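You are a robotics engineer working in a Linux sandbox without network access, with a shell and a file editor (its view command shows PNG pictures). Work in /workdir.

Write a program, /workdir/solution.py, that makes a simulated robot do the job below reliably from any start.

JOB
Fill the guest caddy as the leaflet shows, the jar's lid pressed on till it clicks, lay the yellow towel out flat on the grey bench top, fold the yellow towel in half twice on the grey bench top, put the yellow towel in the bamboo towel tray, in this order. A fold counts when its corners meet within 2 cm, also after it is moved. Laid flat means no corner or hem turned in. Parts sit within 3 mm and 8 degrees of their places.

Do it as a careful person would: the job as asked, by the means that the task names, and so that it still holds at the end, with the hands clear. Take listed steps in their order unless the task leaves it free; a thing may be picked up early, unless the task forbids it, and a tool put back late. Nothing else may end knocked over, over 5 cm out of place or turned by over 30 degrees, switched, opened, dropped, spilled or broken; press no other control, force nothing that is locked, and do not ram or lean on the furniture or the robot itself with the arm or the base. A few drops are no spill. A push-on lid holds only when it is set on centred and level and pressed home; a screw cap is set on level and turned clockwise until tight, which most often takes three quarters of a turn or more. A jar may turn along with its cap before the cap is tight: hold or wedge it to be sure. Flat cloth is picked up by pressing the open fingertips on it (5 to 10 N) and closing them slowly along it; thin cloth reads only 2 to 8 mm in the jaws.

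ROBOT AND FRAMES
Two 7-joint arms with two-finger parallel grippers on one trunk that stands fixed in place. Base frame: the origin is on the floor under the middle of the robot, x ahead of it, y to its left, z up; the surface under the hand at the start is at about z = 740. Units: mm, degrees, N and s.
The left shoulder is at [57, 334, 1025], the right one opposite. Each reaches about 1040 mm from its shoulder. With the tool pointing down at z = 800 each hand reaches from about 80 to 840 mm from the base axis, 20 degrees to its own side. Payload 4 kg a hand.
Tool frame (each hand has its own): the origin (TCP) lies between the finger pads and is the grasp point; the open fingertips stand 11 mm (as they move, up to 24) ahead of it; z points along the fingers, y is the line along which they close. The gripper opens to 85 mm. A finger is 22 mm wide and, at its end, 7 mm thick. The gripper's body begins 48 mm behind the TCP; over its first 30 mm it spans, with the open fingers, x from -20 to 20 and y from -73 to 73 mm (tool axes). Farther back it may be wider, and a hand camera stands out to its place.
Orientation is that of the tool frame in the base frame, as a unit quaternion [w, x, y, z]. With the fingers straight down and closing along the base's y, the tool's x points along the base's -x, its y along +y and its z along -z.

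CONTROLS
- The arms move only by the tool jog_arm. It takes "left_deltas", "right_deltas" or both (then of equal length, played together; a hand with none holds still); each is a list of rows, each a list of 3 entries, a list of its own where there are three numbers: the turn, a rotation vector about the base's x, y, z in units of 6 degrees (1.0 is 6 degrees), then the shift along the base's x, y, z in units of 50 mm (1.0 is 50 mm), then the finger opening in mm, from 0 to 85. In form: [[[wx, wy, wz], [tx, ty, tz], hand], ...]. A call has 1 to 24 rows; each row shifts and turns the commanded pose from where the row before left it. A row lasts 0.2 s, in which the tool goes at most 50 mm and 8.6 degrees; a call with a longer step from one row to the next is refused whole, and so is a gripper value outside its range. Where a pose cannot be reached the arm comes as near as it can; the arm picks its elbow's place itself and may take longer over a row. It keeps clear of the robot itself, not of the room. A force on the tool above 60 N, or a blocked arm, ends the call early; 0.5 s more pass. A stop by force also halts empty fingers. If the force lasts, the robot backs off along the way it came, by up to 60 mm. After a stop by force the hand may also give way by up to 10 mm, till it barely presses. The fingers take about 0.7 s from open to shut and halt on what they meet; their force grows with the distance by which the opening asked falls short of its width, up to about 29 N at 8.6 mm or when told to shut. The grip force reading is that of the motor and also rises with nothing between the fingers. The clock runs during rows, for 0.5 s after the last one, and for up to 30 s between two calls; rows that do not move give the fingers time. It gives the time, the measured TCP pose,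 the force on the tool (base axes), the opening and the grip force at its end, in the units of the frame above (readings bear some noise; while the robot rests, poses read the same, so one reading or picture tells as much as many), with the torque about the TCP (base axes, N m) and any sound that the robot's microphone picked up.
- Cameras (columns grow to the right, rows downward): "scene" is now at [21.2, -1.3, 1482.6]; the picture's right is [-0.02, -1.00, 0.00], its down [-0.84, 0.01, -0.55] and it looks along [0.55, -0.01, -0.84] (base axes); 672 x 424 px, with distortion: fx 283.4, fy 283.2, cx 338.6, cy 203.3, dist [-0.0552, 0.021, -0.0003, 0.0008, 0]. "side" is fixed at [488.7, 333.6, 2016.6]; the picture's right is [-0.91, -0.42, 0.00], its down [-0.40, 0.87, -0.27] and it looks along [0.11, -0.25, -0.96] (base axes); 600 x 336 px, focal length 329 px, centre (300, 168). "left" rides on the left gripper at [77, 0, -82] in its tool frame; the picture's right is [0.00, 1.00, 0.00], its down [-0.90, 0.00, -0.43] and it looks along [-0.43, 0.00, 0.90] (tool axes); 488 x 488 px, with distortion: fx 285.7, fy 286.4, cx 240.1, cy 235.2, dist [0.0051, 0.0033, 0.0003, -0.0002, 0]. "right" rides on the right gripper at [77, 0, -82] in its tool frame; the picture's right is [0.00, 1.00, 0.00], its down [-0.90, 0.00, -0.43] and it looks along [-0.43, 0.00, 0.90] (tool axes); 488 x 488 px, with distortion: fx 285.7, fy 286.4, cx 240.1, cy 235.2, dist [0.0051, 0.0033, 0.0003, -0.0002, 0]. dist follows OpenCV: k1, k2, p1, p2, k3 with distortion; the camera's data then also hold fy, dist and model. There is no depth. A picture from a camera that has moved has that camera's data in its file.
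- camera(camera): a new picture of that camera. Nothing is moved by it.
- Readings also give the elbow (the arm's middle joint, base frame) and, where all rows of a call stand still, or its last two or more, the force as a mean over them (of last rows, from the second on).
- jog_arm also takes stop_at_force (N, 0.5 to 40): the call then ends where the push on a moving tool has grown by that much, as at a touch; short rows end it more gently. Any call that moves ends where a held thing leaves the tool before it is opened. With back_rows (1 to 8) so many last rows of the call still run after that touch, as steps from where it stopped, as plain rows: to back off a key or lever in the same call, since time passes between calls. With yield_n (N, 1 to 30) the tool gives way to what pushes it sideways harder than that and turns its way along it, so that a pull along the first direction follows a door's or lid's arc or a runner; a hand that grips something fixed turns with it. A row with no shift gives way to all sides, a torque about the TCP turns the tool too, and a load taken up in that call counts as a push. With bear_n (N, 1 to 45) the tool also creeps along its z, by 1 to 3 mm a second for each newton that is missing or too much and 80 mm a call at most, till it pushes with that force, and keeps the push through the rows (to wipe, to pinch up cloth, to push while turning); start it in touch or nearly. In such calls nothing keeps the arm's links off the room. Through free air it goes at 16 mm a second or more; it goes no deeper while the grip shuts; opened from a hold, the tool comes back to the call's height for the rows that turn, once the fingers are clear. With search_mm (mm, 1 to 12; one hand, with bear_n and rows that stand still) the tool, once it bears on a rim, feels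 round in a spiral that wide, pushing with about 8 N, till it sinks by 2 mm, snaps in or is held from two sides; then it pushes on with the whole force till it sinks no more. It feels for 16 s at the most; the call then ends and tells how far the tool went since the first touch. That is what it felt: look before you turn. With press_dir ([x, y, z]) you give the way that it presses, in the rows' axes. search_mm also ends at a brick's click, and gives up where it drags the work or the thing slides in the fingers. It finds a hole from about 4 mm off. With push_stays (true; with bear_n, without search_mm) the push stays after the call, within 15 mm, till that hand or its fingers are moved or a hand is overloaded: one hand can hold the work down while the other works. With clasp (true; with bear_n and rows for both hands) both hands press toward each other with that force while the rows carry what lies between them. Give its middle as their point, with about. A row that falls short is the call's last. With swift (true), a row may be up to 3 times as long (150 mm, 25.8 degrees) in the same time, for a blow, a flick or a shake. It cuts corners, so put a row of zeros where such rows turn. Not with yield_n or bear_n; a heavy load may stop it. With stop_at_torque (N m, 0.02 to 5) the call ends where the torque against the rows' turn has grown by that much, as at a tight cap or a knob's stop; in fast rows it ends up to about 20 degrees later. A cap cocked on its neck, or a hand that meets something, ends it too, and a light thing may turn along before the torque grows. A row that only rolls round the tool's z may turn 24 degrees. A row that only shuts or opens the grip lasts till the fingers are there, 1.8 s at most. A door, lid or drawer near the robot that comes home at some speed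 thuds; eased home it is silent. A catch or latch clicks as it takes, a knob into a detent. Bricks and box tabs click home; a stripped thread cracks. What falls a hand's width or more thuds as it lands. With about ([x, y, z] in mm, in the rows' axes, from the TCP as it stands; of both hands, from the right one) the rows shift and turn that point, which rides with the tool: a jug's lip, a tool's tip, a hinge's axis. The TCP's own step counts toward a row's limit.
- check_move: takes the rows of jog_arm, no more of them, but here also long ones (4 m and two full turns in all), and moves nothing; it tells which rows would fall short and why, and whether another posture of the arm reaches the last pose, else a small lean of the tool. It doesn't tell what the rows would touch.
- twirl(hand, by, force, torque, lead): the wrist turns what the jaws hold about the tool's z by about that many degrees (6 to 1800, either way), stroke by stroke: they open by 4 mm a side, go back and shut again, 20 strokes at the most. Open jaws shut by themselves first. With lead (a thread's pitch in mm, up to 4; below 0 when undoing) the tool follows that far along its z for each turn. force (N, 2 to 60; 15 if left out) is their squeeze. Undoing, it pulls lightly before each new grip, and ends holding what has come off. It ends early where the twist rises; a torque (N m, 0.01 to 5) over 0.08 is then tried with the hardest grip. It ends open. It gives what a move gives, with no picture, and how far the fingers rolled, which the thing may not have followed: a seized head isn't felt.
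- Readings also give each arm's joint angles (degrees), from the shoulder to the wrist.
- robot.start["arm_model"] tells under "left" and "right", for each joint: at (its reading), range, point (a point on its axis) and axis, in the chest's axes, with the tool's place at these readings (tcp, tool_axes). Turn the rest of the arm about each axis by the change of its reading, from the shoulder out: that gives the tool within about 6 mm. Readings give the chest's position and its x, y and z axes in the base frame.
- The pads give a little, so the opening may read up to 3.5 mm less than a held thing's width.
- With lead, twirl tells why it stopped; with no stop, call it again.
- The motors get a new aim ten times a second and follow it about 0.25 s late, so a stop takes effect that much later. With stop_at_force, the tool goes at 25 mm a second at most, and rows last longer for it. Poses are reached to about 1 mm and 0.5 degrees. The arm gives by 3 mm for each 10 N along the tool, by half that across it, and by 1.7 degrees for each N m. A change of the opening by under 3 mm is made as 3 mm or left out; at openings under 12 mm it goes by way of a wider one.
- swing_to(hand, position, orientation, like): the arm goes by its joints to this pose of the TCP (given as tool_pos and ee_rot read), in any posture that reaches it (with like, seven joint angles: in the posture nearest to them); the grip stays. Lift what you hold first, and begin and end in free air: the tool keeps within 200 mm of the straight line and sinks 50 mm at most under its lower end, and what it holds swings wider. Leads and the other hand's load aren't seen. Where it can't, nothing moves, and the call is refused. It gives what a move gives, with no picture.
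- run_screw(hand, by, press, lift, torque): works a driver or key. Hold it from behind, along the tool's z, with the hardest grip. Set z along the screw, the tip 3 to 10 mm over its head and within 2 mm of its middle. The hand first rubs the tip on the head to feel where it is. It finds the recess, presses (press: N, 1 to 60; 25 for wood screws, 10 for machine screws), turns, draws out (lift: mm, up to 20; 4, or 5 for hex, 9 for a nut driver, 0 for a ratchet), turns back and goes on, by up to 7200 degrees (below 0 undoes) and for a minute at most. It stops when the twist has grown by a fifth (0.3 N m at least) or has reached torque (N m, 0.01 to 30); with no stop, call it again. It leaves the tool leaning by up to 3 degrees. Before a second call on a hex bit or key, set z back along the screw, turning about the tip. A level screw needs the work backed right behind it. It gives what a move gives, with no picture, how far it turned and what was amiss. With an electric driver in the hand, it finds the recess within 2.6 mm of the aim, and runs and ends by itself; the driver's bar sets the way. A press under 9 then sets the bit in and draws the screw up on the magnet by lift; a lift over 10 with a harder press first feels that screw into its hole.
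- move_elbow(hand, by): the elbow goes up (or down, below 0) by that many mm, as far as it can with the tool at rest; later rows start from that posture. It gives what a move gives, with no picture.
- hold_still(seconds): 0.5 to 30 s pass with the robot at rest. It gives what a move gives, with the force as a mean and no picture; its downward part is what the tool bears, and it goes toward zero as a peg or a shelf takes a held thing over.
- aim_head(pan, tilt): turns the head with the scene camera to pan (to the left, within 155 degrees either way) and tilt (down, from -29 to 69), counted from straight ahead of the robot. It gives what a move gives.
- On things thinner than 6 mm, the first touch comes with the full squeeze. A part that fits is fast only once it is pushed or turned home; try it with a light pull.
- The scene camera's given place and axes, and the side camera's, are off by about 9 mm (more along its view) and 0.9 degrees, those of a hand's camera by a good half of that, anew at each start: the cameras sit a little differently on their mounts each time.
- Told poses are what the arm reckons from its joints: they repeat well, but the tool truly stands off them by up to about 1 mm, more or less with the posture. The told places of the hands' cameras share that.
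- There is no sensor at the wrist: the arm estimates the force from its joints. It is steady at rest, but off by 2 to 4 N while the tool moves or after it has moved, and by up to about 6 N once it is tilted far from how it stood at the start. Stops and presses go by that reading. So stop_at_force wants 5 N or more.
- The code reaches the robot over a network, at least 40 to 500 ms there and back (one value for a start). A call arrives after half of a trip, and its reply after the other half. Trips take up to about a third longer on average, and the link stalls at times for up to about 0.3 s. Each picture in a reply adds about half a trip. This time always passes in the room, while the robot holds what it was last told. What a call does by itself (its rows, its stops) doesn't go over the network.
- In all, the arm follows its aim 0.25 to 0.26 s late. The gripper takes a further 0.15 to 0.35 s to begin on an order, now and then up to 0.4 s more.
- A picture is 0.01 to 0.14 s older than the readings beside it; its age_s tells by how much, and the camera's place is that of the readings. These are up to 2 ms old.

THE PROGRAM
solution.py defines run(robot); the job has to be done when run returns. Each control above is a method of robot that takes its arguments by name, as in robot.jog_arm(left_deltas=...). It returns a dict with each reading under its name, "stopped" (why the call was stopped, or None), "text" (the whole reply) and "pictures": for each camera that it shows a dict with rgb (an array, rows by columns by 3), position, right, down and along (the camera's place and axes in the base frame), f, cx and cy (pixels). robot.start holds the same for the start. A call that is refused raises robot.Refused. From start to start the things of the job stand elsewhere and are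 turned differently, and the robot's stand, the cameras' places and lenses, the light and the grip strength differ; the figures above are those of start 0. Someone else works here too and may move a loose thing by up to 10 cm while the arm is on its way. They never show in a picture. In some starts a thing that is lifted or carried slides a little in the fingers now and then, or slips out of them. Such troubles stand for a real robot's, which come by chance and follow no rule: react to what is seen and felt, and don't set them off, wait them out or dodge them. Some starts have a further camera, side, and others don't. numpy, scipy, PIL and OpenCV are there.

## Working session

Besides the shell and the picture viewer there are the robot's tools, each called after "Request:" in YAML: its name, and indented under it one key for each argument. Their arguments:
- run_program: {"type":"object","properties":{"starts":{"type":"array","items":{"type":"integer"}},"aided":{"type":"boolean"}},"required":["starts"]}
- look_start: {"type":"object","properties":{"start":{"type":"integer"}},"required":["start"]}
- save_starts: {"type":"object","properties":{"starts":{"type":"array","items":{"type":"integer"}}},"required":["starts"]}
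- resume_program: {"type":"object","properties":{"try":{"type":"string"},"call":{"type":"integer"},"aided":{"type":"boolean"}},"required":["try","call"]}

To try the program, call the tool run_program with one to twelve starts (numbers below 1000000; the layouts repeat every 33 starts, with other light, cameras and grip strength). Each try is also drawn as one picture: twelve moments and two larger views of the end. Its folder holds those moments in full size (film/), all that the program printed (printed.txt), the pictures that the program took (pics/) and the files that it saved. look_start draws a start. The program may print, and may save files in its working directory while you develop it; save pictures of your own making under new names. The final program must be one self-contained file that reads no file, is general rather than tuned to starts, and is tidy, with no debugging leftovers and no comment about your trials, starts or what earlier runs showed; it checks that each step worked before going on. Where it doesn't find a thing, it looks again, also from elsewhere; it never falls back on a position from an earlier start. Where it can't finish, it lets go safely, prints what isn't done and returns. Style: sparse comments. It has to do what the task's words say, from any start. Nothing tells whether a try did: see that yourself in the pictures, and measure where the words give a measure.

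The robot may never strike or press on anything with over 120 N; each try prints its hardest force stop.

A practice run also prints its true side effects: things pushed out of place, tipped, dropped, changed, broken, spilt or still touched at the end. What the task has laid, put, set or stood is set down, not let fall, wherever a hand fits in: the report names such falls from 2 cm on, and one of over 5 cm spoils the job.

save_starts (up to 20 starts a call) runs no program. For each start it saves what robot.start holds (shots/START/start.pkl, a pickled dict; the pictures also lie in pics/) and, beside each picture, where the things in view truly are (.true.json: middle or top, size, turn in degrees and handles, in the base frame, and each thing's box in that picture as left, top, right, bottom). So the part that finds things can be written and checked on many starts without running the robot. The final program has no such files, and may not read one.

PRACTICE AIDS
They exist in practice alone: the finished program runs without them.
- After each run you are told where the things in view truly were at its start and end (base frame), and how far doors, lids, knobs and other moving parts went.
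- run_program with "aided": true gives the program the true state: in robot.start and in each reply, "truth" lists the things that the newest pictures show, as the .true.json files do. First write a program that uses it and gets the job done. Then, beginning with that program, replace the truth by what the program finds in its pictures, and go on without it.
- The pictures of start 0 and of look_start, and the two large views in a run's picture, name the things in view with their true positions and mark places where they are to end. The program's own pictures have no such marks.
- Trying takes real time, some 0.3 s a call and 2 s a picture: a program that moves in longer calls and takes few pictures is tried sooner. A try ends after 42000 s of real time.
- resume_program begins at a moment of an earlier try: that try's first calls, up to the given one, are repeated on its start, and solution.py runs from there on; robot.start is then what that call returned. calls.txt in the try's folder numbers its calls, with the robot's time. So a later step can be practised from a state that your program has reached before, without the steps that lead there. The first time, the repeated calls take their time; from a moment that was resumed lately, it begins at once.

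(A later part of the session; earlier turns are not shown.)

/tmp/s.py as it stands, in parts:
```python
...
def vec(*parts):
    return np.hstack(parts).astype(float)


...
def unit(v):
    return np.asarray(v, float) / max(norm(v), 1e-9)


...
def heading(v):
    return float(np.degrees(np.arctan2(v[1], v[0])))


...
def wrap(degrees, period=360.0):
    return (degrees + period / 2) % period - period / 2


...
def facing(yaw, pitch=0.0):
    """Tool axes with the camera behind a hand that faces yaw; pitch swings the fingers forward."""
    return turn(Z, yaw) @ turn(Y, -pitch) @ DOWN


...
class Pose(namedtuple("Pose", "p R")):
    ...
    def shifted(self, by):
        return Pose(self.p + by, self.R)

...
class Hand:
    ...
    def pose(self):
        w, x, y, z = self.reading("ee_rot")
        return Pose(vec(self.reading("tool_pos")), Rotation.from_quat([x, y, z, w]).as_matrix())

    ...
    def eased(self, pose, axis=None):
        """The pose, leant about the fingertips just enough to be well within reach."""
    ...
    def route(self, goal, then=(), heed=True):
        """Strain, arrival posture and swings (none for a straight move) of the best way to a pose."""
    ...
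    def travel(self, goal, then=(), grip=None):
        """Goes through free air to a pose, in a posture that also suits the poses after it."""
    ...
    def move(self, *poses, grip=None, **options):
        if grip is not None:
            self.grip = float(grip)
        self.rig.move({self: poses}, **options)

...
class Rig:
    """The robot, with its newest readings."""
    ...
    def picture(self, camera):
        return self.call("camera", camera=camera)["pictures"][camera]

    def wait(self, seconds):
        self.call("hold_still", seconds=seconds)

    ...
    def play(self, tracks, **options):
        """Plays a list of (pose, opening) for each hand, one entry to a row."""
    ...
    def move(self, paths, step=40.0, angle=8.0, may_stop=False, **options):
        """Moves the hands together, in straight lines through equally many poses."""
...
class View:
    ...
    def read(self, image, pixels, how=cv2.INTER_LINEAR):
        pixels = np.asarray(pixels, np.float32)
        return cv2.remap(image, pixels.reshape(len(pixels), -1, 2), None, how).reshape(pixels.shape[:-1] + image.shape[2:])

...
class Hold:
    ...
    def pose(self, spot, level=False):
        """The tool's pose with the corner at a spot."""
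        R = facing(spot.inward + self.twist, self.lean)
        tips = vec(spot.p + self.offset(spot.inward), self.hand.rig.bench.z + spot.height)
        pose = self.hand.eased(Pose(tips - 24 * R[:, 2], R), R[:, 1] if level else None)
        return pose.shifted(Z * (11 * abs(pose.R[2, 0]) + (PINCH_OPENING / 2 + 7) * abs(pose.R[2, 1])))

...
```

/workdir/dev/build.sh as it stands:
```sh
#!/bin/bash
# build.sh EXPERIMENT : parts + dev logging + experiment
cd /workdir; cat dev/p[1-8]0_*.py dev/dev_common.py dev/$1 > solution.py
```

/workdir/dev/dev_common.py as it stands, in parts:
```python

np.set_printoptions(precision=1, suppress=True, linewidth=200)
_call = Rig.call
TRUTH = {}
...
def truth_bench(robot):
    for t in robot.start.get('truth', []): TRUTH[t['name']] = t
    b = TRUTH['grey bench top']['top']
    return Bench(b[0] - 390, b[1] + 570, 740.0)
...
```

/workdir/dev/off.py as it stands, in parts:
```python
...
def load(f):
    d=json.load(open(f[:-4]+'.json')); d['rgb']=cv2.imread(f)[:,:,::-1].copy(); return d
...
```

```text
truly, at the end (base frame, mm): walnut guest caddy middle [636.0, 179.0, 753.0], turned 169.0 degrees; green shampoo bottle middle [725.0, 400.0, 786.0], turned -90.0 degrees; yellow conditioner bottle middle [725.0, 490.0, 786.0], turned -90.0 degrees; blue shower gel bottle middle [725.0, 355.0, 786.0], turned -90.0 degrees; pink body milk bottle middle [725.0, 445.0, 786.0], turned -90.0 degrees; cotton pad jar middle [655.0, 470.0, 769.0], turned -90.0 degrees; white tumbler middle [655.0, 375.0, 785.0], turned -90.0 degrees; guest soap dish middle [522.0, 458.0, 754.0], turned -90.0 degrees; lavender soap bar middle [588.0, 465.0, 758.0], turned -90.0 degrees; wooden jar lid middle [585.0, 375.0, 754.0], turned -90.0 degrees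; yellow towel middle [510.0, -195.0, 744.0], its own corners [[676.0, -32.0, 753.0], [714.0, -312.0, 743.0], [323.0, -349.0, 743.0], [327.0, -52.0, 750.0]], 91% lying open; grey bench top top [600.0, -10.0, 740.0], turned -90.0 degrees; bamboo towel tray top [630.0, -450.0, 746.0], turned -90.0 degrees; cream toiletries tray middle [620.0, 420.0, 746.0], turned -90.0 degrees
181357764955), np.float64(26.0)]
#37 jog_a t=83.6 w=874  l [ 269.9  -53.7 1162.8] j[ 31  25 -54  63  20 102  57] F[ 0.9 -9.6 -0.6] o5.2 r [ 271.8 -307.3 1163.2] j[-14 -14 -13  96  -3  97 136] F[ 0.9 10.   0.8] o3.2  
#38 hold_ t=85.2 w=893 {'seconds': 1} l [ 269.8  -53.7 1162.8] j[ 31  25 -54  62  20 102  57] F[ 0.8 -9.5 -0.6] o5.2 r [ 271.5 -307.3 1163.5] j[-14 -14 -13  96  -3  97 136] F[0.7 9.5 0.6] o3.2  
#39 camera scene ('[[290, -32, 1150], [304, -320, 1128], [284, -321, 787], [261, -36, 834]]', 0.12, 1150.0)
#40 jog_a t=90.9 w=962  l [659.8 -54.9 778.8] j[ 24  74 -38  32  37  78  91] F[ 1.1 -7.6  1.4] o5.2 r [ 664.1 -307.4  778. ] j[ -4  56 -13  69  12  56 125] F[-2.8  9.6  1.3] o2.9  
#41 jog_a t=93.8 w=990  l [659.4 -58.8 782.5] j[ 25  74 -38  32  37  78  91] F[ 0.7  0.3 -1.7] o36.0 r [ 663.  -304.6  781.1] j[ -5  56 -13  69  12  57 125] F[-0.6 -0.1  0.4] o35.7  
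#42 jog_a t=95.1 w=999  l [662.8 -48.7 875.5] j[ 27  70 -37  22  36  90  95] F[ 1.9 -0.1  0. ] o36.0 r [ 665.6 -313.4  875.4] j[ -4  49 -14  64  12  68 125] F[ 0.4  2.4 -1.2] o35.7  
#43 jog_a t=98.7 w=1009  l [ 379.3  349.2 1020.6] j[-44   6 -44 107   5  68  98] F[ 2.3 -2.6 -0.9] o36.0  
#44 jog_a t=101.7 w=1016  r [ 469.5 -159.5 1200.3] j[  9  18 -13  58  -4 102  68] F[-0.5  2.7 -1. ] o35.7  
#45 camera right ('[[676, -32, 753], [714, -312, 743], [323, -349, 743], [327, -52, 750]]', 0.91, 774.0)
   outline area 107147 blind 0.14 [ 718. -311.] a100 s249/34 [684. -21.] a47 s43/37 [323. -44.] a90 s285/328
#46 camera scene ('[[676, -32, 753], [714, -312, 743], [323, -349, 743], [327, -52, 750]]', 0.91, 774.0)
Traceback (most recent call last):
  File "solution.py", line 887, in run
    w.fold({L:(k[0],k[2]),R:(k[1],k[3])},3,15,N%3); w.park(L)
    ~~~~~~^^^^^^^^^^^^^^^^^^^^^^^^^^^^^^^^^^^^^^^^
  File "solution.py", line 824, in fold
    self.pinch({hand: pair[0] for hand, pair in pairs.items()}, path, thickness, twists)
    ~~~~~~~~~~^^^^^^^^^^^^^^^^^^^^^^^^^^^^^^^^^^^^^^^^^^^^^^^^^^^^^^^^^^^^^^^^^^^^^^^^^^
  File "solution.py", line 732, in pinch
    chosen = self.plan(corners, path, thickness, twists or dict.fromkeys(corners, TWISTS))
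  File "solution.py", line 727, in plan
    raise Trouble("the towel cannot be taken there")
<run_path>.Trouble: the towel cannot be taken there

start 11: the program crashed; ended at 106 s after 46 calls; force stops 0; side effects: none; picture: runs/008_start11/film.png
truly, at the start (base frame, mm): walnut guest caddy middle [614.0, 190.0, 753.0], turned -112.0 degrees; green shampoo bottle middle [730.0, 430.0, 786.0], turned -86.0 degrees; yellow conditioner bottle middle [723.0, 519.0, 786.0], turned -86.0 degrees; blue shower gel bottle middle [733.0, 385.0, 786.0], turned -86.0 degrees; pink body milk bottle middle [727.0, 475.0, 786.0], turned -86.0 degrees; cotton pad jar middle [655.0, 494.0, 769.0], turned -86.0 degrees; white tumbler middle [662.0, 399.0, 785.0], turned -86.0 degrees; guest soap dish middle [523.0, 472.0, 754.0], turned -86.0 degrees; lavender soap bar middle [588.0, 484.0, 758.0], turned -86.0 degrees; wooden jar lid middle [592.0, 394.0, 754.0], turned -86.0 degrees; yellow towel middle [622.0, -98.0, 762.0], its own corners [[636.0, 6.0, 743.0], [538.0, -87.0, 754.0], [489.0, -192.0, 744.0], [680.0, -18.0, 766.0]], 25% lying open; grey bench top top [600.0, -10.0, 740.0], turned -90.0 degrees; bamboo towel tray top [630.0, -450.0, 746.0], turned -90.0 degrees; cream toiletries tray middle [624.0, 442.0, 746.0], turned -86.0 degrees
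truly, at the end (base frame, mm): walnut guest caddy middle [614.0, 190.0, 753.0], turned -112.0 degrees; green shampoo bottle middle [730.0, 430.0, 786.0], turned -86.0 degrees; yellow conditioner bottle middle [723.0, 519.0, 786.0], turned -86.0 degrees; blue shower gel bottle middle [733.0, 385.0, 786.0], turned -86.0 degrees; pink body milk bottle middle [727.0, 475.0, 786.0], turned -86.0 degrees; cotton pad jar middle [655.0, 494.0, 769.0], turned -86.0 degrees; white tumbler middle [662.0, 399.0, 785.0], turned -86.0 degrees; guest soap dish middle [523.0, 472.0, 754.0], turned -86.0 degrees; lavender soap bar middle [588.0, 484.0, 758.0], turned -86.0 degrees; wooden jar lid middle [592.0, 394.0, 754.0], turned -86.0 degrees; yellow towel middle [500.0, -191.0, 743.0], its own corners [[685.0, -29.0, 747.0], [688.0, -308.0, 743.0], [324.0, -359.0, 743.0], [295.0, -66.0, 754.0]], 98% lying open; grey bench top top [600.0, -10.0, 740.0], turned -90.0 degrees; bamboo towel tray top [630.0, -450.0, 746.0], turned -90.0 degrees; cream toiletries tray middle [624.0, 442.0, 746.0], turned -86.0 degrees
348921576705), np.float64(26.0)]
#37 jog_a t=86.8 w=846  l [ 269.6  -54.7 1164. ] j[ 38  22 -40  62  14 100  62] F[ 1.5 -9.6  0.4] o5.3 r [ 272.1 -307.9 1163.3] j[-16 -14 -14  96  -4  97 136] F[ 1.2  8.3 -0.5] o3.1  
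#38 hold_ t=88.4 w=859 {'seconds': 1} l [ 270.1  -54.9 1163.4] j[ 38  22 -40  62  14 100  62] F[ 0.5 -9.   0.5] o5.3 r [ 272.4 -307.7 1163.2] j[-16 -14 -14  96  -4  97 136] F[ 1.2  8.2 -0.6] o3.1  
#39 camera scene ('[[302, -39, 1140], [286, -321, 1114], [260, -344, 788], [259, -57, 780]]', 0.08, 1146.0)
#40 jog_a t=94.1 w=923  l [658.2 -55.2 778.1] j[ 26  73 -28  32  28  77  94] F[ 2.3 -7.4  2. ] o4.8 r [ 665.3 -308.2  778.2] j[ -4  56 -14  68  14  57 124] F[-2.3  6.4  1. ] o3.1  
#41 jog_a t=97.2 w=949  l [657.3 -57.1 780.2] j[ 26  73 -28  33  27  76  94] F[ 2.  -0.8  0.9] o35.5 r [ 665.3 -306.3  780.5] j[ -5  56 -14  68  13  57 124] F[ 0.4 -0.1 -0.5] o36.0  
#42 jog_a t=99.2 w=955  l [661.6 -48.9 874.6] j[ 28  69 -28  22  27  90  97] F[3.1 0.1 1. ] o35.5 r [ 665.3 -313.4  874.8] j[ -5  50 -15  63  13  69 125] F[ 0.5 -1.5 -0.8] o36.0  
#43 jog_a t=102.7 w=966  l [ 379.7  350.1 1021.1] j[-28   5 -26 107   2  68 102] F[ 2.  -2.   1.3] o35.5  
#44 jog_a t=105.6 w=974  r [ 469.3 -159.9 1200.8] j[  9  18 -14  58  -3 102  67] F[ 1.8  0.7 -0.4] o36.0  
#45 camera right ('[[685, -29, 747], [688, -308, 743], [324, -359, 743], [295, -66, 754]]', 0.98, 756.0)
   outline area 111177 blind 0.15 [ 698. -330.] a101 s38/75 [685. -36.] a78 s392/104 [293. -73.] a91 s269/392
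#46 camera scene ('[[685, -29, 747], [688, -308, 743], [324, -359, 743], [295, -66, 754]]', 0.98, 756.0)
Traceback (most recent call last):
  File "solution.py", line 887, in run
    w.fold({L:(k[0],k[2]),R:(k[1],k[3])},3,15,N%3); w.park(L)
    ~~~~~~^^^^^^^^^^^^^^^^^^^^^^^^^^^^^^^^^^^^^^^^
  File "solution.py", line 824, in fold
    self.pinch({hand: pair[0] for hand, pair in pairs.items()}, path, thickness, twists)
    ~~~~~~~~~~^^^^^^^^^^^^^^^^^^^^^^^^^^^^^^^^^^^^^^^^^^^^^^^^^^^^^^^^^^^^^^^^^^^^^^^^^^
  File "solution.py", line 732, in pinch
    chosen = self.plan(corners, path, thickness, twists or dict.fromkeys(corners, TWISTS))
  File "solution.py", line 727, in plan
    raise Trouble("the towel cannot be taken there")
<run_path>.Trouble: the towel cannot be taken there
```

```bash
cd /workdir; for i in 0 1 2 3 4 5 6 7 8 9 10 11; do echo "== $i"; grep -E "bear_n|^span" runs/008_start$i/printed.txt | sed -e 's/j\[[^]]*\]//g' -e "s/{'bear_n': 7, 'press_dir': \[0, 0, -1\]}//" -e 's/np.float64//g' | cut -c1-170; done; ls runs/008_start1 runs/008_start1/pics runs/008_start1/film
```

```text
== 0
#6 jog_a t=14.7 w=72  r [ 575.1 -200.6  768. ]  F[ 1.4 -0.4  6.4] o1.8  
== 1
#6 jog_a t=20.0 w=131  r [ 517.8 -199.   767.3]  F[-0.3 -0.3  7.8] o5.6  
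#15 jog_a t=44.9 w=363  l [407.2 -38.7 769.9]  F[1.3 1.6 7.2] o5.9  
span 459.66897914719544 [(29.920170798565547), (47.93739413484357)]
#33 jog_a t=76.3 w=694  r [ 480.8 -128.9  767.4]  F[-0.8 -1.4  6.4] o0.0  
== 2
#6 jog_a t=15.8 w=77  r [ 678.2 -254.6  768.1]  F[-0.6  0.8  6.1] o2.0  
== 3
#6 jog_a t=18.6 w=134  r [ 631.3 -291.7  767.1]  F[ 1.8 -1.   7.5] o5.9  
#15 jog_a t=41.1 w=393  l [ 485.3 -122.1  768.5]  F[-0.5 -0.9  6.7] o4.9  
span 426.43610816322473 [(34.37075675938458), (31.364004121742703)]
#33 jog_a t=79.0 w=850  r [371.3 -85.5 769.4]  F[ 0.8 -2.1  6.9] o0.0  
== 4
#7 jog_a t=26.8 w=112  r [ 571.2 -194.9  767.9]  F[-0.3 -1.6  7.8] o4.0  
#18 jog_a t=57.7 w=409  l [418.5 -42.1 767.1]  F[0.  0.5 6.9] o8.8  
span 470.0002381018687 [(30.098376622670635), (38.13765194173867)]
#36 jog_a t=95.2 w=788  r [ 456.1 -103.6  767.6]  F[-0.2 -0.5  7.9] o0.0  
== 5
#6 jog_a t=14.7 w=69  r [ 518.7 -207.7  767.5]  F[-0.9  1.4  7.4] o4.1  
#15 jog_a t=40.2 w=322  l [318.9 -12.  767.9]  F[-1.4  2.5  6.9] o5.2  
span 479.3020595048453 [(31.023435139867306), (27.779598182081315)]
#33 jog_a t=73.8 w=710  r [ 475.6 -102.5  767.8]  F[-1.2  0.   7.1] o0.0  
== 6
#6 jog_a t=15.8 w=86  r [ 682.3 -254.9  767.8]  F[0.6 0.3 7. ] o4.0  
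#15 jog_a t=37.8 w=317  l [386.  -16.  767.1]  F[-3.6  2.1  7.1] o3.6  
span 478.5980344227434 [(29.61640502161349), (29.31048730996031)]
#33 jog_a t=68.1 w=661  r [ 480.3 -116.1  768.2]  F[-1.9  1.6  5.6] o0.0  
== 7
#6 jog_a t=19.8 w=138  r [ 660.4 -239.2  767.3]  F[-0.9 -0.2  7.8] o4.8  
#15 jog_a t=50.3 w=445  l [417.5 -22.7 767.8]  F[-0.4  0.1  6.9] o6.5  
span 477.1340473389347 [(29.675605210998462), (29.829318986438096)]
#33 jog_a t=83.6 w=829  r [ 481.9 -116.4  767.4]  F[-3.1  1.7  7.2] o0.0  
== 8
#6 jog_a t=16.4 w=80  r [ 541.1 -186.9  767.6]  F[1.6 1.1 6.4] o3.4  
#15 jog_a t=44.8 w=448  l [319.3 -37.6 767. ]  F[-1.  -0.3  7. ] o8.0  
span 467.800908682234 [(30.307791013554077), (38.80641653296934)]
#33 jog_a t=79.4 w=871  r [ 463.6 -121.4  767.2]  F[-0.2  2.   6.1] o0.0  
== 9
#6 jog_a t=19.6 w=127  r [ 553.9 -181.1  767.1]  F[-2.1  0.   6.8] o6.0  
#15 jog_a t=42.5 w=385  l [325.4 -11.6 767.3]  F[0.2 0.5 7.5] o4.3  
span 480.46694130874204 [(29.92672270364023), (26.842101073334533)]
#33 jog_a t=80.3 w=798  r [ 471.6 -108.6  767.7]  F[-1.4  1.   6.7] o5.3  
== 10
#6 jog_a t=15.4 w=77  r [ 658.8 -235.3  767.8]  F[-0.1  1.7  6.7] o4.1  
#15 jog_a t=41.6 w=376  l [333.5 -28.8 767.3]  F[ 0.4 -1.4  7.5] o5.5  
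span 479.63426329181084 [(29.01304542875813), (28.901181357764955)]
#33 jog_a t=77.0 w=807  r [ 467.1 -123.4  770.3]  F[-1.5  3.2  7.3] o7.2  
span 247.28255830666964 [(28.901181357764955), (26.0)]
== 11
#6 jog_a t=16.0 w=74  r [ 525.1 -191.3  768. ]  F[-0.7 -0.2  6.3] o4.3  
#15 jog_a t=48.6 w=413  l [382.5 -37.2 768. ]  F[-0.1 -1.   7.3] o4.8  
span 475.86807788704874 [(32.70591380396113), (29.604348921576705)]
#33 jog_a t=80.1 w=775  r [ 462.  -136.2  770.7]  F[-2.3  3.4  7.1] o3.1  
span 247.42351059834846 [(29.604348921576705), (26.0)]
runs/008_start1:
calls.txt
film
film.png
pics
printed.txt
solution.py

runs/008_start1/film:
00_0s.png
01_9s.png
02_25s.png
03_30s.png
04_36s.png
05_48s.png
06_54s.png
07_62s.png
08_62s.png
09_68s.png
10_76s.png
11_76s.png

runs/008_start1/pics:
000_left.json
000_left.png
000_right.json
000_right.png
000_scene.json
000_scene.png
000_side.json
000_side.png
003_right.json
003_right.png
013_scene.json
013_scene.png
015_left.json
015_left.png
022_scene.json
022_scene.png
027_scene.json
027_scene.png
032_scene.json
032_scene.png
037_right.json
037_right.png
038_scene.json
038_scene.png
```

View /workdir/runs/008_start11/film.png

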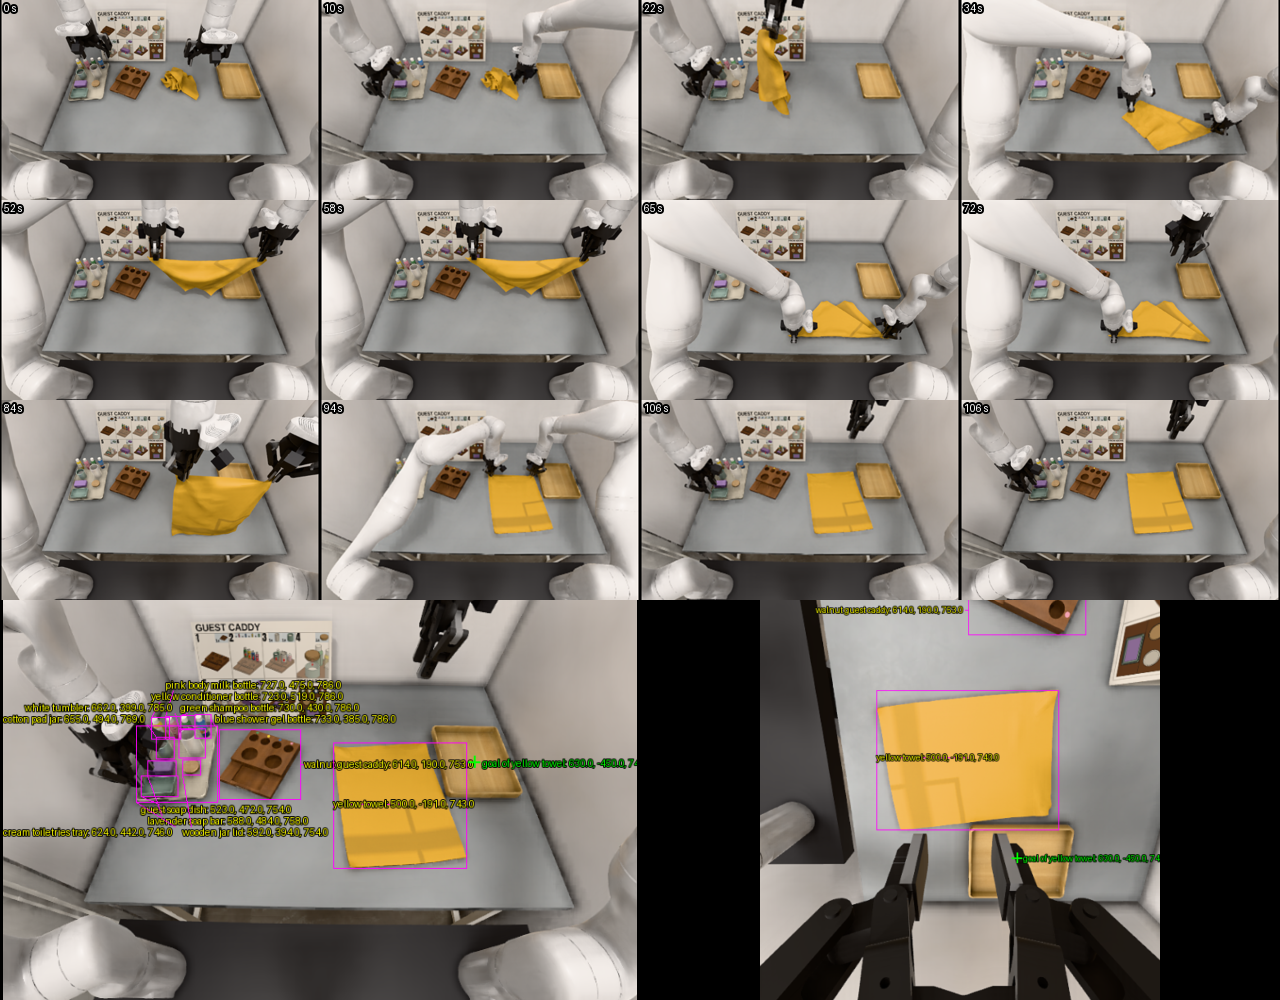

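```bash
cd /workdir; tail -n 6 runs/008_start11/calls.txt | cut -c1-200; ls shots | head -40 | tr '\n' ' '; cat dev/mock.py; cat dev/off.py; cat dev/mont.py
```

```text
41 97.2 s jog_arm
42 99.2 s jog_arm
43 102.7 s jog_arm
44 105.6 s jog_arm
45 105.8 s camera
46 106.3 s camera
0 1 10 11 12 13 14 15 16 17 18 19 2 20 21 22 23 24 25 26 27 28 29 3 30 31 32 4 5 6 7 8 9 import pickle,json,glob,sys,time
class Mock:
    class Refused(Exception): pass
    def __init__(s,i,ns):
        s.ns=ns; s.start=pickle.load(open(f'/workdir/shots/{i}/start.pkl','rb')); T={}
        for f in glob.glob(f'/workdir/shots/{i}/pics/*.true.json'):
            for t in json.load(open(f))['things']: T[t['name']]=t
        s.start['truth']=list(T.values()); np=ns['np']
        s.st={k:v for k,v in s.start.items() if k not in('arm_model','pictures')}
        s.ch={h:ns['Chain'](s.start['arm_model'][h],np.array(s.start['chest position'])) for h in('left','right')}
        s.q={h:np.array(s.start['arm_model'][h]['at']) for h in s.ch}
    def rep(s):
        for h in s.ch:
            p=s.ch[h].forward(s.q[h])[0]; x,y,z,w=s.ns['Rotation'].from_matrix(p.R).as_quat()
            s.st.update({h+'_tool_pos':list(p.p),h+'_ee_rot':[w,x,y,z],h+'_joint angles':list(s.q[h])})
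        s.st['text']=''; return dict(s.st,pictures={})
    def jog_arm(s,**k):
        np=s.ns['np']
        for h in s.ch:
            rows=k.get(h+'_deltas')
            if not rows: continue
            assert len(rows)<=24
            p=s.ch[h].forward(s.q[h])[0]; worst=99
            for w,t,g in rows:
                k3=3 if k.get('swift') else 1; assert np.linalg.norm(w)*6<=8.6*k3 and np.linalg.norm(t)<=1.0001*k3
                p=s.ns['Pose'](p.p+50*np.array(t),s.ns['turn'](w,6)@p.R)
                s.q[h],e=s.ch[h].settle(s.q[h],p,10); worst=min(worst,s.ch[h].margin(s.q[h]) if e<3 else -99)
            if worst<3: print('   !!!!! LIMIT',h,worst)
            s.st[h+'_opening']=max(g,3.5)
        gap=s.ns['apart'](*[s.ch[h].body(s.q[h]) for h in s.ch])
        if gap<25: print('   !!!!! ARMS',round(gap))
        return s.rep()
    def swing_to(s,hand,position,orientation,like):
        s.q[hand]=s.ns['np'].array(like); return s.rep()
    def hold_still(s,seconds): return s.rep()
    def camera(s,camera): return {'pictures':{camera:s.start['pictures'][camera]},'stopped':None,'text':''}
if __name__=='__main__':
    ns={}; exec(compile(open(sys.argv[2] if len(sys.argv)>2 else '/workdir/solution.py').read(),'solution.py','exec'),ns)
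    t=time.time(); ns['run'](Mock(int(sys.argv[1]),ns)); print(time.time()-t)
# offline helpers: load the parts of the program and saved pictures
import sys,json,glob,os,pickle,re
for part in sorted(glob.glob('/workdir/dev/p[1-8]0_*.py')): exec(compile(open(part).read(),part,'exec'))
np.set_printoptions(precision=2, suppress=True, linewidth=200)
CAM_R=np.array([[0,1,0],[-np.cos(np.radians(25.5)),0,-np.sin(np.radians(25.5))],[-np.sin(np.radians(25.5)),0,np.cos(np.radians(25.5))]]).T
class FakeHand:
    def __init__(s,opening=85,mount=None): s.opening=opening; s.mount=np.zeros(6) if mount is None else mount
def load(f):
    d=json.load(open(f[:-4]+'.json')); d['rgb']=cv2.imread(f)[:,:,::-1].copy(); return d
def view(f,opening=85,hand=None):
    d=load(f)
    if not f.endswith(('left.png','right.png')): return View(d)
    h=hand or FakeHand(opening); h.opening=opening
    h.pose=Pose(vec(d['position']),orthonormal(np.array([d['right'],d['down'],d['along']]).T))@Pose(CAMERA_AT,CAM_R).inverse()
    return View(d,h)
def truth(i):
    T={}
    for f in glob.glob(f'/workdir/shots/{i%33}/pics/*.true.json'):
        for t in json.load(open(f))['things']: T[t['name']]=t
    return T
def bench_of(i):
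    b=truth(i)['grey bench top']['top']; return Bench(b[0]-390,b[1]+570,740.0)
def save(f,im): cv2.imwrite(f,np.clip(im,0,255).astype(np.uint8)[...,::-1] if im.ndim==3 else np.clip(im,0,255).astype(np.uint8))
def sheet(ims,cols):
    H=max(i.shape[0] for i in ims); W=max(i.shape[1] for i in ims)
    ims=[cv2.copyMakeBorder(np.ascontiguousarray(i),0,H-i.shape[0]+2,0,W-i.shape[1]+2,cv2.BORDER_CONSTANT) for i in ims]
    while len(ims)%cols: ims.append(ims[0]*0)
    return np.vstack([np.hstack(ims[r:r+cols]) for r in range(0,len(ims),cols)])
def draw_outline(v,o,b,z=743,box=None,s=1.2,extra=()):
    lo,hi=(o.rim.min(0)-40,o.rim.max(0)+40) if box is None else map(np.array,box)
    g=Grid(lo[0],hi[0],lo[1],hi[1],1/s); im=np.ascontiguousarray(np.clip(v.plan(g,z)[0],0,255).astype(np.uint8)[::-1,::-1])
    px=lambda p:(int(round((hi[1]-p[1])*s)),int(round((hi[0]-p[0])*s)))
    for p,bl in zip(o.rim[::3],o.blind[::3]): cv2.circle(im,px(p),0,(255,0,255) if bl else (0,0,0),-1)
    for c in o.corners:
        for sd in c.sides: cv2.line(im,px(c.p),px(c.p+sd),(0,0,255),1)
        cv2.line(im,px(c.p),px(c.p+28*c.inward),(255,0,0),1); cv2.putText(im,'%d'%c.angle,px(c.p-14*c.inward),0,.45,(255,0,0),1)
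    for p in extra: cv2.circle(im,px(p),3,(0,160,0),-1)
    return im
import sys, cv2, numpy as np, os
# usage: mont.py out cols scale rot files...
out,cols,scale,rot=sys.argv[1],int(sys.argv[2]),float(sys.argv[3]),int(sys.argv[4])
ims=[]
for f in sys.argv[5:]:
    im=cv2.imread(f)
    if rot: im=np.ascontiguousarray(im[::-1,::-1])
    im=cv2.resize(im,None,fx=scale,fy=scale,interpolation=cv2.INTER_CUBIC if scale>1 else cv2.INTER_AREA)
    cv2.putText(im,os.path.basename(f)[:-4],(4,14),0,0.5,(0,0,255),1)
    ims.append(im)
H=max(i.shape[0] for i in ims); W=max(i.shape[1] for i in ims)
ims=[cv2.copyMakeBorder(i,0,H-i.shape[0],0,W-i.shape[1],cv2.BORDER_CONSTANT) for i in ims]
while len(ims)%cols: ims.append(ims[0]*0)
cv2.imwrite(out,np.vstack([np.hstack(ims[r:r+cols]) for r in range(0,len(ims),cols)]))
```

```bash
cd /workdir; python3 - <<'E'
s=open('dev/dev_common.py').read()
s=s.replace("np.set_printoptions(precision=1, suppress=True, linewidth=200)","""np.set_printoptions(precision=1, suppress=True, linewidth=200, legacy='1.25')
import os, pickle, builtins, traceback
_LOG = open('log.txt', 'w', buffering=1) if 'runs' in os.getcwd() else None
def print(*a, **k): builtins.print(*a, **k, file=_LOG)
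START = int(os.environ.get('N') or (os.getcwd().split('start')[-1].split('_')[0] if 'start' in os.getcwd() else 0))
def resumed(robot):
    if 'arm_model' not in robot.start:
        first = pickle.load(open(f'/workdir/shots/{START % 33}/start.pkl', 'rb'))
        robot.start = {**first, **robot.start, 'resumed': True}
    import glob, json
    for f in glob.glob(f'/workdir/shots/{START % 33}/pics/*.true.json'):
        for t in json.load(open(f))['things']: TRUTH[t['name']] = t
def guarded(f):
    def run(robot):
        resumed(robot)
        try: f(robot)
        except Exception:
            print(traceback.format_exc()); builtins.print(traceback.format_exc()[-200:])
    return run""")
open('dev/dev_common.py','w').write(s)
E
cat > dev/x4.py <<'E'
@guarded
def run(robot):
    print(os.getcwd(), list(robot.start))
    rig=Rig(robot); b=rig.bench=truth_bench(robot); L,R=rig.hands
    rig.wait(0.5)
    trials=[(d,w,7,7) for w in (50,) for d in ('short','long','bis','anti')]+[(d,w,7,7) for w in (40,62) for d in ('short','long','bis','anti')]
    for k,(d,w,force,n) in enumerate(trials):
        rig.picture('scene'); c=np.array(TRUTH['yellow towel']['own_corners'],float)[:,:2]
        down={}
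        for h,i,s,l in ((L,3,2,0),(R,2,3,1)):
            u,v=unit(c[s]-c[i]),unit(c[l]-c[i]); m=unit(u+v)
            p,ax={'short':(u*(w/2+6)+v*11,u),'long':(v*(w/2+6)+u*11,v),'bis':(m*(w/2+9),m),'anti':(m*(w/2+8),unit(u-v))}[d]
            yaws=[wrap(heading(ax)+90),wrap(heading(ax)-90)]
            opts=[]
            for y in yaws:
                Rr=facing(y); P=h.eased(Pose(vec(c[i]+p,b.z+9+24),Rr),Rr[:,1]); P=P.shifted(Z*11*abs(P.R[2,0]))
                opts.append((h.route(P.shifted(80*Z),[P],heed=False)[0]+(3 if h.side*np.sin(np.radians(y))>0.5 else 0),P))
            down[h]=min(opts,key=lambda o:o[0])[1]
        print('TRIAL',k,d,w,force,n,c[3],c[2])
        for h in (L,R): h.travel(down[h].shifted(80*Z),[down[h]],grip=w)
        rig.move({h:[down[h]] for h in down},step=30)
        rig.play({h:[(h.pose,o) for o in [w,*np.linspace(w,0,n+1)[1:],0]] for h in down},bear_n=force,press_dir=[0,0,-1])
        o1=[h.opening for h in down]; low={h:h.pose for h in down}
        rig.move({h:[h.pose.shifted(50*Z)] for h in down},step=25,may_stop=True)
        rig.picture('right'); rig.picture('left')
        c1=np.array(TRUTH['yellow towel']['own_corners'],float)
        o2=[h.opening for h in down]
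        rig.move({h:[low[h].shifted(4*Z)] for h in down},step=25,may_stop=True)
        rig.play({h:[(h.pose,o) for o in [0,w/3,w*2/3,w]] for h in down},**(dict(bear_n=3,press_dir=[0,0,-1]) if k%2 else {}))
        rig.move({h:[h.pose.shifted(80*Z)] for h in down},step=25,may_stop=True)
        print('RESULT',k,d,w,o1,o2,c1[3],c1[2])
E
dev/build.sh x4.py; N=11 python3 dev/mock.py 11 2>&1 | tail -n 12 | cut -c1-200
```

```text
#126 jog_a t=0.0 w=3  l [641.3 -22.7 853. ] j[ 30  62  -5  39   5  79 -40] F[0. 0. 0.] o62.0  
#127 jog_a t=0.0 w=3  r [ 512.2 -160.5  853.1] j[  49   42   47   96  -35   58 -116] F[0. 0. 0.] o62.0  
#128 jog_a t=0.0 w=3  l [640.8 -22.4 773.1] j[ 29  67  -5  44   5  69 -40] F[0. 0. 0.] o62.0 r [ 512.1 -160.6  773. ] j[  46   49   41  100  -42   48 -111] F[0. 0. 0.] o62.0  
#129 jog_a t=0.0 w=3 {'bear_n': 7, 'press_dir': [0, 0, -1]} l [640.8 -22.4 773.1] j[ 29  67  -5  44   5  69 -40] F[0. 0. 0.] o3.5 r [ 512.1 -160.6  773. ] j[  46   49   41  100  -42   48 -111] F[0. 0.
#130 jog_a t=0.0 w=3  l [640.3 -22.2 823.1] j[ 29  63  -5  42   5  75 -40] F[0. 0. 0.] o3.5 r [ 512.1 -160.6  823. ] j[  48   45   45   98  -38   54 -114] F[0. 0. 0.] o3.5  
#131 camera right ('[[636, 6, 743], [538, -87, 754], [489, -192, 744], [680, -18, 766]]', 0.25, 801.0)
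#132 camera left ('[[636, 6, 743], [538, -87, 754], [489, -192, 744], [680, -18, 766]]', 0.25, 801.0)
#133 jog_a t=0.0 w=3  l [640.4 -22.2 777.1] j[ 29  66  -5  44   5  70 -40] F[0. 0. 0.] o3.5 r [ 511.6 -161.2  777. ] j[  46   49   42  100  -42   48 -111] F[0. 0. 0.] o3.5  
#134 jog_a t=0.0 w=3 {'bear_n': 3, 'press_dir': [0, 0, -1]} l [640.4 -22.2 777.1] j[ 29  66  -5  44   5  70 -40] F[0. 0. 0.] o62.0 r [ 511.6 -161.2  777. ] j[  46   49   42  100  -42   48 -111] F[0. 0
#135 jog_a t=0.0 w=3  l [640.1 -22.  857.1] j[ 30  62  -6  39   5  79 -40] F[0. 0. 0.] o62.0 r [ 511.2 -161.7  857.1] j[  49   42   47   96  -35   58 -116] F[0. 0. 0.] o62.0  
RESULT 11 anti 62 [3.5, 3.5] [3.5, 3.5] [680. -18. 766.] [ 489. -192.  744.]
3.105994939804077
```

Request:
resume_program:
  try: "008_start11"
  call: 46
  aided: true

```text
start 11: the program ran to its end; ended at 503 s after 137 calls; force stops 0; side effects: none; picture: runs/009_start11/film.png
truly, at the start (base frame, mm): walnut guest caddy middle [614.0, 190.0, 753.0], turned -112.0 degrees; green shampoo bottle middle [730.0, 430.0, 786.0], turned -86.0 degrees; yellow conditioner bottle middle [723.0, 519.0, 786.0], turned -86.0 degrees; blue shower gel bottle middle [733.0, 385.0, 786.0], turned -86.0 degrees; pink body milk bottle middle [727.0, 475.0, 786.0], turned -86.0 degrees; cotton pad jar middle [655.0, 494.0, 769.0], turned -86.0 degrees; white tumbler middle [662.0, 399.0, 785.0], turned -86.0 degrees; guest soap dish middle [523.0, 472.0, 754.0], turned -86.0 degrees; lavender soap bar middle [588.0, 484.0, 758.0], turned -86.0 degrees; wooden jar lid middle [592.0, 394.0, 754.0], turned -86.0 degrees; yellow towel middle [622.0, -98.0, 762.0], its own corners [[636.0, 6.0, 743.0],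 [538.0, -87.0, 754.0], [489.0, -192.0, 744.0], [680.0, -18.0, 766.0]], 25% lying open; grey bench top top [600.0, -10.0, 740.0], turned -90.0 degrees; bamboo towel tray top [630.0, -450.0, 746.0], turned -90.0 degrees; cream toiletries tray middle [624.0, 442.0, 746.0], turned -86.0 degrees
truly, at the end (base frame, mm): walnut guest caddy middle [614.0, 190.0, 753.0], turned -112.0 degrees; green shampoo bottle middle [730.0, 430.0, 786.0], turned -86.0 degrees; yellow conditioner bottle middle [723.0, 519.0, 786.0], turned -86.0 degrees; blue shower gel bottle middle [733.0, 385.0, 786.0], turned -86.0 degrees; pink body milk bottle middle [727.0, 475.0, 786.0], turned -86.0 degrees; cotton pad jar middle [655.0, 494.0, 769.0], turned -86.0 degrees; white tumbler middle [662.0, 399.0, 785.0], turned -86.0 degrees; guest soap dish middle [523.0, 472.0, 754.0], turned -86.0 degrees; lavender soap bar middle [588.0, 484.0, 758.0], turned -86.0 degrees; wooden jar lid middle [592.0, 394.0, 754.0], turned -86.0 degrees; yellow towel middle [352.0, -211.0, 741.0], its own corners [[521.0, -33.0, 744.0], [561.0, -329.0, 743.0], [183.0, -385.0, 740.0], [184.0, -106.0, 678.0]], 92% lying open; bamboo towel tray middle [630.0, -450.0, 754.0], turned -90.0 degrees
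```

```bash
cd /workdir; head -n 2 runs/009_start11/log.txt | cut -c1-600; grep -E "TRIAL|RESULT" runs/009_start11/log.txt; grep -E "stopped|ELBOW" runs/009_start11/log.txt | sed -e 's/j\[[^]]*\]//g' | cut -c1-220 | head; tail -n 2 runs/009_start11/log.txt | cut -c1-100; ls runs/009_start11/pics | grep png | tr '\n' ' '
```

```text
wall clock 1798574644.339172
/workdir/runs/009_start11 ['stopped', 'text', 'time_s', 'left_tool_pos', 'left_ee_rot', 'left_contact_force', 'left_ft_torque', 'left_opening', 'left_gripper_force', 'left_joint angles', 'left_elbow', 'right_tool_pos', 'right_ee_rot', 'right_contact_force', 'right_ft_torque', 'right_opening', 'right_gripper_force', 'right_joint angles', 'right_elbow', 'chest position', 'chest axes', 'head pan, tilt', 'taken', 'truth', 'pictures', 'arm_model']
TRIAL 0 short 50 7 7 [295. -66.] [ 324. -359.]
RESULT 0 short 50 [0.0, 6.0] [0.0, 5.3] [282. -99. 751.] [ 331. -348.  774.]
TRIAL 1 long 50 7 7 [282. -98.] [ 322. -372.]
RESULT 1 long 50 [6.0, 5.3] [6.0, 4.8] [303. -94. 776.] [ 330. -366.  768.]
TRIAL 2 bis 50 7 7 [264. -94.] [ 301. -376.]
RESULT 2 bis 50 [3.6, 0.0] [3.6, 0.0] [ 280. -105.  771.] [ 285. -373.  746.]
TRIAL 3 anti 50 7 7 [253. -87.] [ 284. -373.]
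RESULT 3 anti 50 [0.0, 3.1] [0.0, 3.1] [ 241. -101.  748.] [ 282. -374.  791.]
TRIAL 4 short 40 7 7 [242. -99.] [ 283. -380.]
RESULT 4 short 40 [9.6, 4.3] [9.6, 4.1] [ 260. -102.  777.] [ 274. -364.  783.]
TRIAL 5 long 40 7 7 [ 235. -102.] [ 276. -383.]
RESULT 5 long 40 [4.3, 4.1] [4.3, 4.1] [ 252. -100.  774.] [ 294. -383.  775.]
TRIAL 6 bis 40 7 7 [ 212. -105.] [ 255. -389.]
RESULT 6 bis 40 [4.3, 0.0] [4.3, 0.0] [ 231. -115.  780.] [ 243. -377.  745.]
TRIAL 7 anti 40 7 7 [201. -96.] [ 242. -377.]
RESULT 7 anti 40 [0.0, 5.5] [0.0, 5.3] [ 187. -107.  748.] [ 236. -377.  791.]
TRIAL 8 short 62 7 7 [ 188. -104.] [ 239. -383.]
RESULT 8 short 62 [8.4, 4.1] [8.4, 4.1] [ 194. -140.  769.] [ 231. -351.  775.]
TRIAL 9 long 62 7 7 [ 181. -107.] [ 226. -381.]
RESULT 9 long 62 [6.5, 4.1] [6.0, 4.1] [ 207. -102.  773.] [ 252. -373.  775.]
TRIAL 10 bis 62 7 7 [ 176. -106.] [ 213. -387.]
RESULT 10 bis 62 [4.3, 0.0] [4.3, 0.0] [ 190. -114.  762.] [ 190. -374.  744.]
TRIAL 11 anti 62 7 7 [177. -95.] [ 190. -374.]
RESULT 11 anti 62 [0.0, 6.5] [0.0, 4.1] [ 194. -118.  678.] [ 188. -376.  804.]
/workdir/runs/009_start11 ['stopped', 'text', 'time_s', 'left_tool_pos', 'left_ee_rot', 'left_contact_force', 'left_ft_torque', 'left_opening', 'left_gripper_force', 'left_joint angles', 'left_elbow', 'right_tool_pos', '
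#29 jog_a t=191.2 w=1491  l [ 290.7 -114.2  814.7]  F[1.9 0.2 0.2] o3.6 r [ 323.3 -350.7  815.6]  F[ 1.5 -1.8 -0.7] o0.0 stopped in row 2 (right hand): the held thing left the tool; the commanded pose is now the measured
#120 jog_a t=455.5 w=3256  l [ 208.4 -129.4  814. ]  F[ 2.1 -1.  -1.9] o4.3 r [ 243.5 -360.5  817. ]  F[ 1.3 -0.7 -1.9] o0.0 stopped in row 2 (right hand): the held thing left the tool; the commanded pose is now the meas
#137 jog_a t=503.1 w=3494  l [ 207.6 -119.7  849.5] j[ 32  66 -83  96  67  82  93] F[ 1.1  0.9 -1.2]
RESULT 11 anti 62 [0.0, 6.5] [0.0, 4.1] [ 194. -118.  678.] [ 188. -376.  804.]
063_scene.png 065_scene.png 073_right.png 074_left.png 079_scene.png 087_right.png 088_left.png 092_scene.png 100_right.png 101_left.png 105_scene.png 113_right.png 114_left.png 118_scene.png 125_right.png 126_left.png 130_scene.png 137_right.png 138_left.png 142_scene.png 149_right.png 150_left.png 155_scene.png 165_right.png 166_left.png 170_scene.png 178_right.png 179_left.png 183_scene.png 189_right.png 190_left.png 195_scene.png 202_right.png 203_left.png 207_scene.png 215_right.png 216_left.png 
```

```bash
cd /workdir; P=runs/009_start11/pics; python3 - <<'E'
import cv2,numpy as np
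P='/workdir/runs/009_start11/pics/'
fs=['073_right','074_left','087_right','088_left','125_right','126_left','137_right','138_left']
ims=[cv2.resize(cv2.imread(P+f+'.png')[130:410,100:380],None,fx=1.3,fy=1.3,interpolation=cv2.INTER_CUBIC) for f in fs]
cv2.imwrite('/workdir/v/a.png',np.vstack([np.hstack(ims[:4]),np.hstack(ims[4:])]))
E
grep -E "^#(4|5|6|7|8|9|1[0-3]|1[7-9]|2[0-3]) " runs/009_start11/log.txt | sed -e 's/j\[[^]]*\]//g' | cut -c1-200
```

```text
#4 jog_a t=115.4 w=958  r [ 333.6 -326.2  854.3]  F[-0.8  0.3  0.4] o49.9  
#5 jog_a t=116.8 w=963  l [309.3 -95.8 772.3]  F[-0.7 -1.5  3. ] o49.7 r [ 333.1 -326.   773.6]  F[ 0.2 -1.  -0.7] o49.9  
#6 jog_a t=126.7 w=1059 {'bear_n': 7, 'press_dir': [0, 0, -1]} l [309.2 -96.4 767.3]  F[ 2.  -1.4  7.6] o0.0 r [ 334.3 -325.7  768.2]  F[-1.   2.6  7. ] o6.0  
#7 jog_a t=128.5 w=1075  l [309.4 -95.9 814.6]  F[ 0.8 -1.9  0.9] o0.0 r [ 333.9 -326.8  815. ]  F[ 1.  -0.2 -1.5] o5.3  
#8 camera right ('[[671, -32, 743], [693, -327, 743], [331, -348, 774], [282, -99, 751]]', 0.93, 803.0)
#9 camera left ('[[671, -32, 743], [693, -327, 743], [331, -348, 774], [282, -99, 751]]', 0.93, 803.0)
#10 jog_a t=130.2 w=1087  l [308.5 -97.3 770.9]  F[-0.4  1.1  1.2] o0.0 r [ 333.6 -325.2  771.9]  F[ 1.4 -1.   0.7] o5.3  
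#11 jog_a t=133.0 w=1107  l [308.9 -96.9 771.2]  F[-1.8 -0.2  1.3] o49.9 r [ 333.6 -325.2  772.2]  F[ 1.2 -1.   0.6] o49.9  
#12 jog_a t=134.7 w=1113  l [308.6 -96.4 851.3]  F[ 1.2 -0.5  1.4] o49.9 r [ 334.7 -325.5  852.4]  F[-1.2 -1.5 -1.3] o49.9  
#13 camera scene ('[[671, -32, 743], [693, -327, 743], [322, -372, 745], [282, -98, 751]]', 0.95, 762.0)
#17 jog_a t=152.3 w=1271 {'bear_n': 7, 'press_dir': [0, 0, -1]} l [ 314.7 -104.1  767.9]  F[0.4 0.2 7.1] o6.0 r [ 351.9 -356.6  768.5]  F[-0.8 -1.6  6.9] o5.3  
#18 jog_a t=153.4 w=1287  l [ 314.2 -102.7  815.7]  F[ 0.  -0.7  1.1] o6.0 r [ 350.8 -356.6  816. ]  F[ 0.3 -0.7 -2.2] o4.8  
#19 camera right ('[[648, -35, 743], [674, -332, 743], [330, -366, 768], [303, -93, 776]]', 0.92, 807.0)
#20 camera left ('[[648, -35, 743], [674, -332, 743], [330, -366, 768], [303, -94, 776]]', 0.92, 807.0)
#21 jog_a t=155.1 w=1305  l [ 314.4 -105.2  771.8]  F[ 0.1 -0.8  3.4] o6.0 r [ 351.5 -357.3  772.3]  F[0.5 0.2 0.1] o4.8  
#22 jog_a t=157.4 w=1323 {'bear_n': 3, 'press_dir': [0, 0, -1]} l [ 314.4 -104.8  771. ]  F[ 1.1 -1.5  3. ] o49.9 r [ 351.9 -357.2  769.3]  F[ 0.8  0.5 -0.1] o49.9  
#23 jog_a t=158.9 w=1327  l [ 314.2 -104.8  852.1]  F[-0.8 -0.3  1.8] o49.9 r [ 351.3 -357.5  850.3]  F[-1.3  0.1 -1.3] o49.9  
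```

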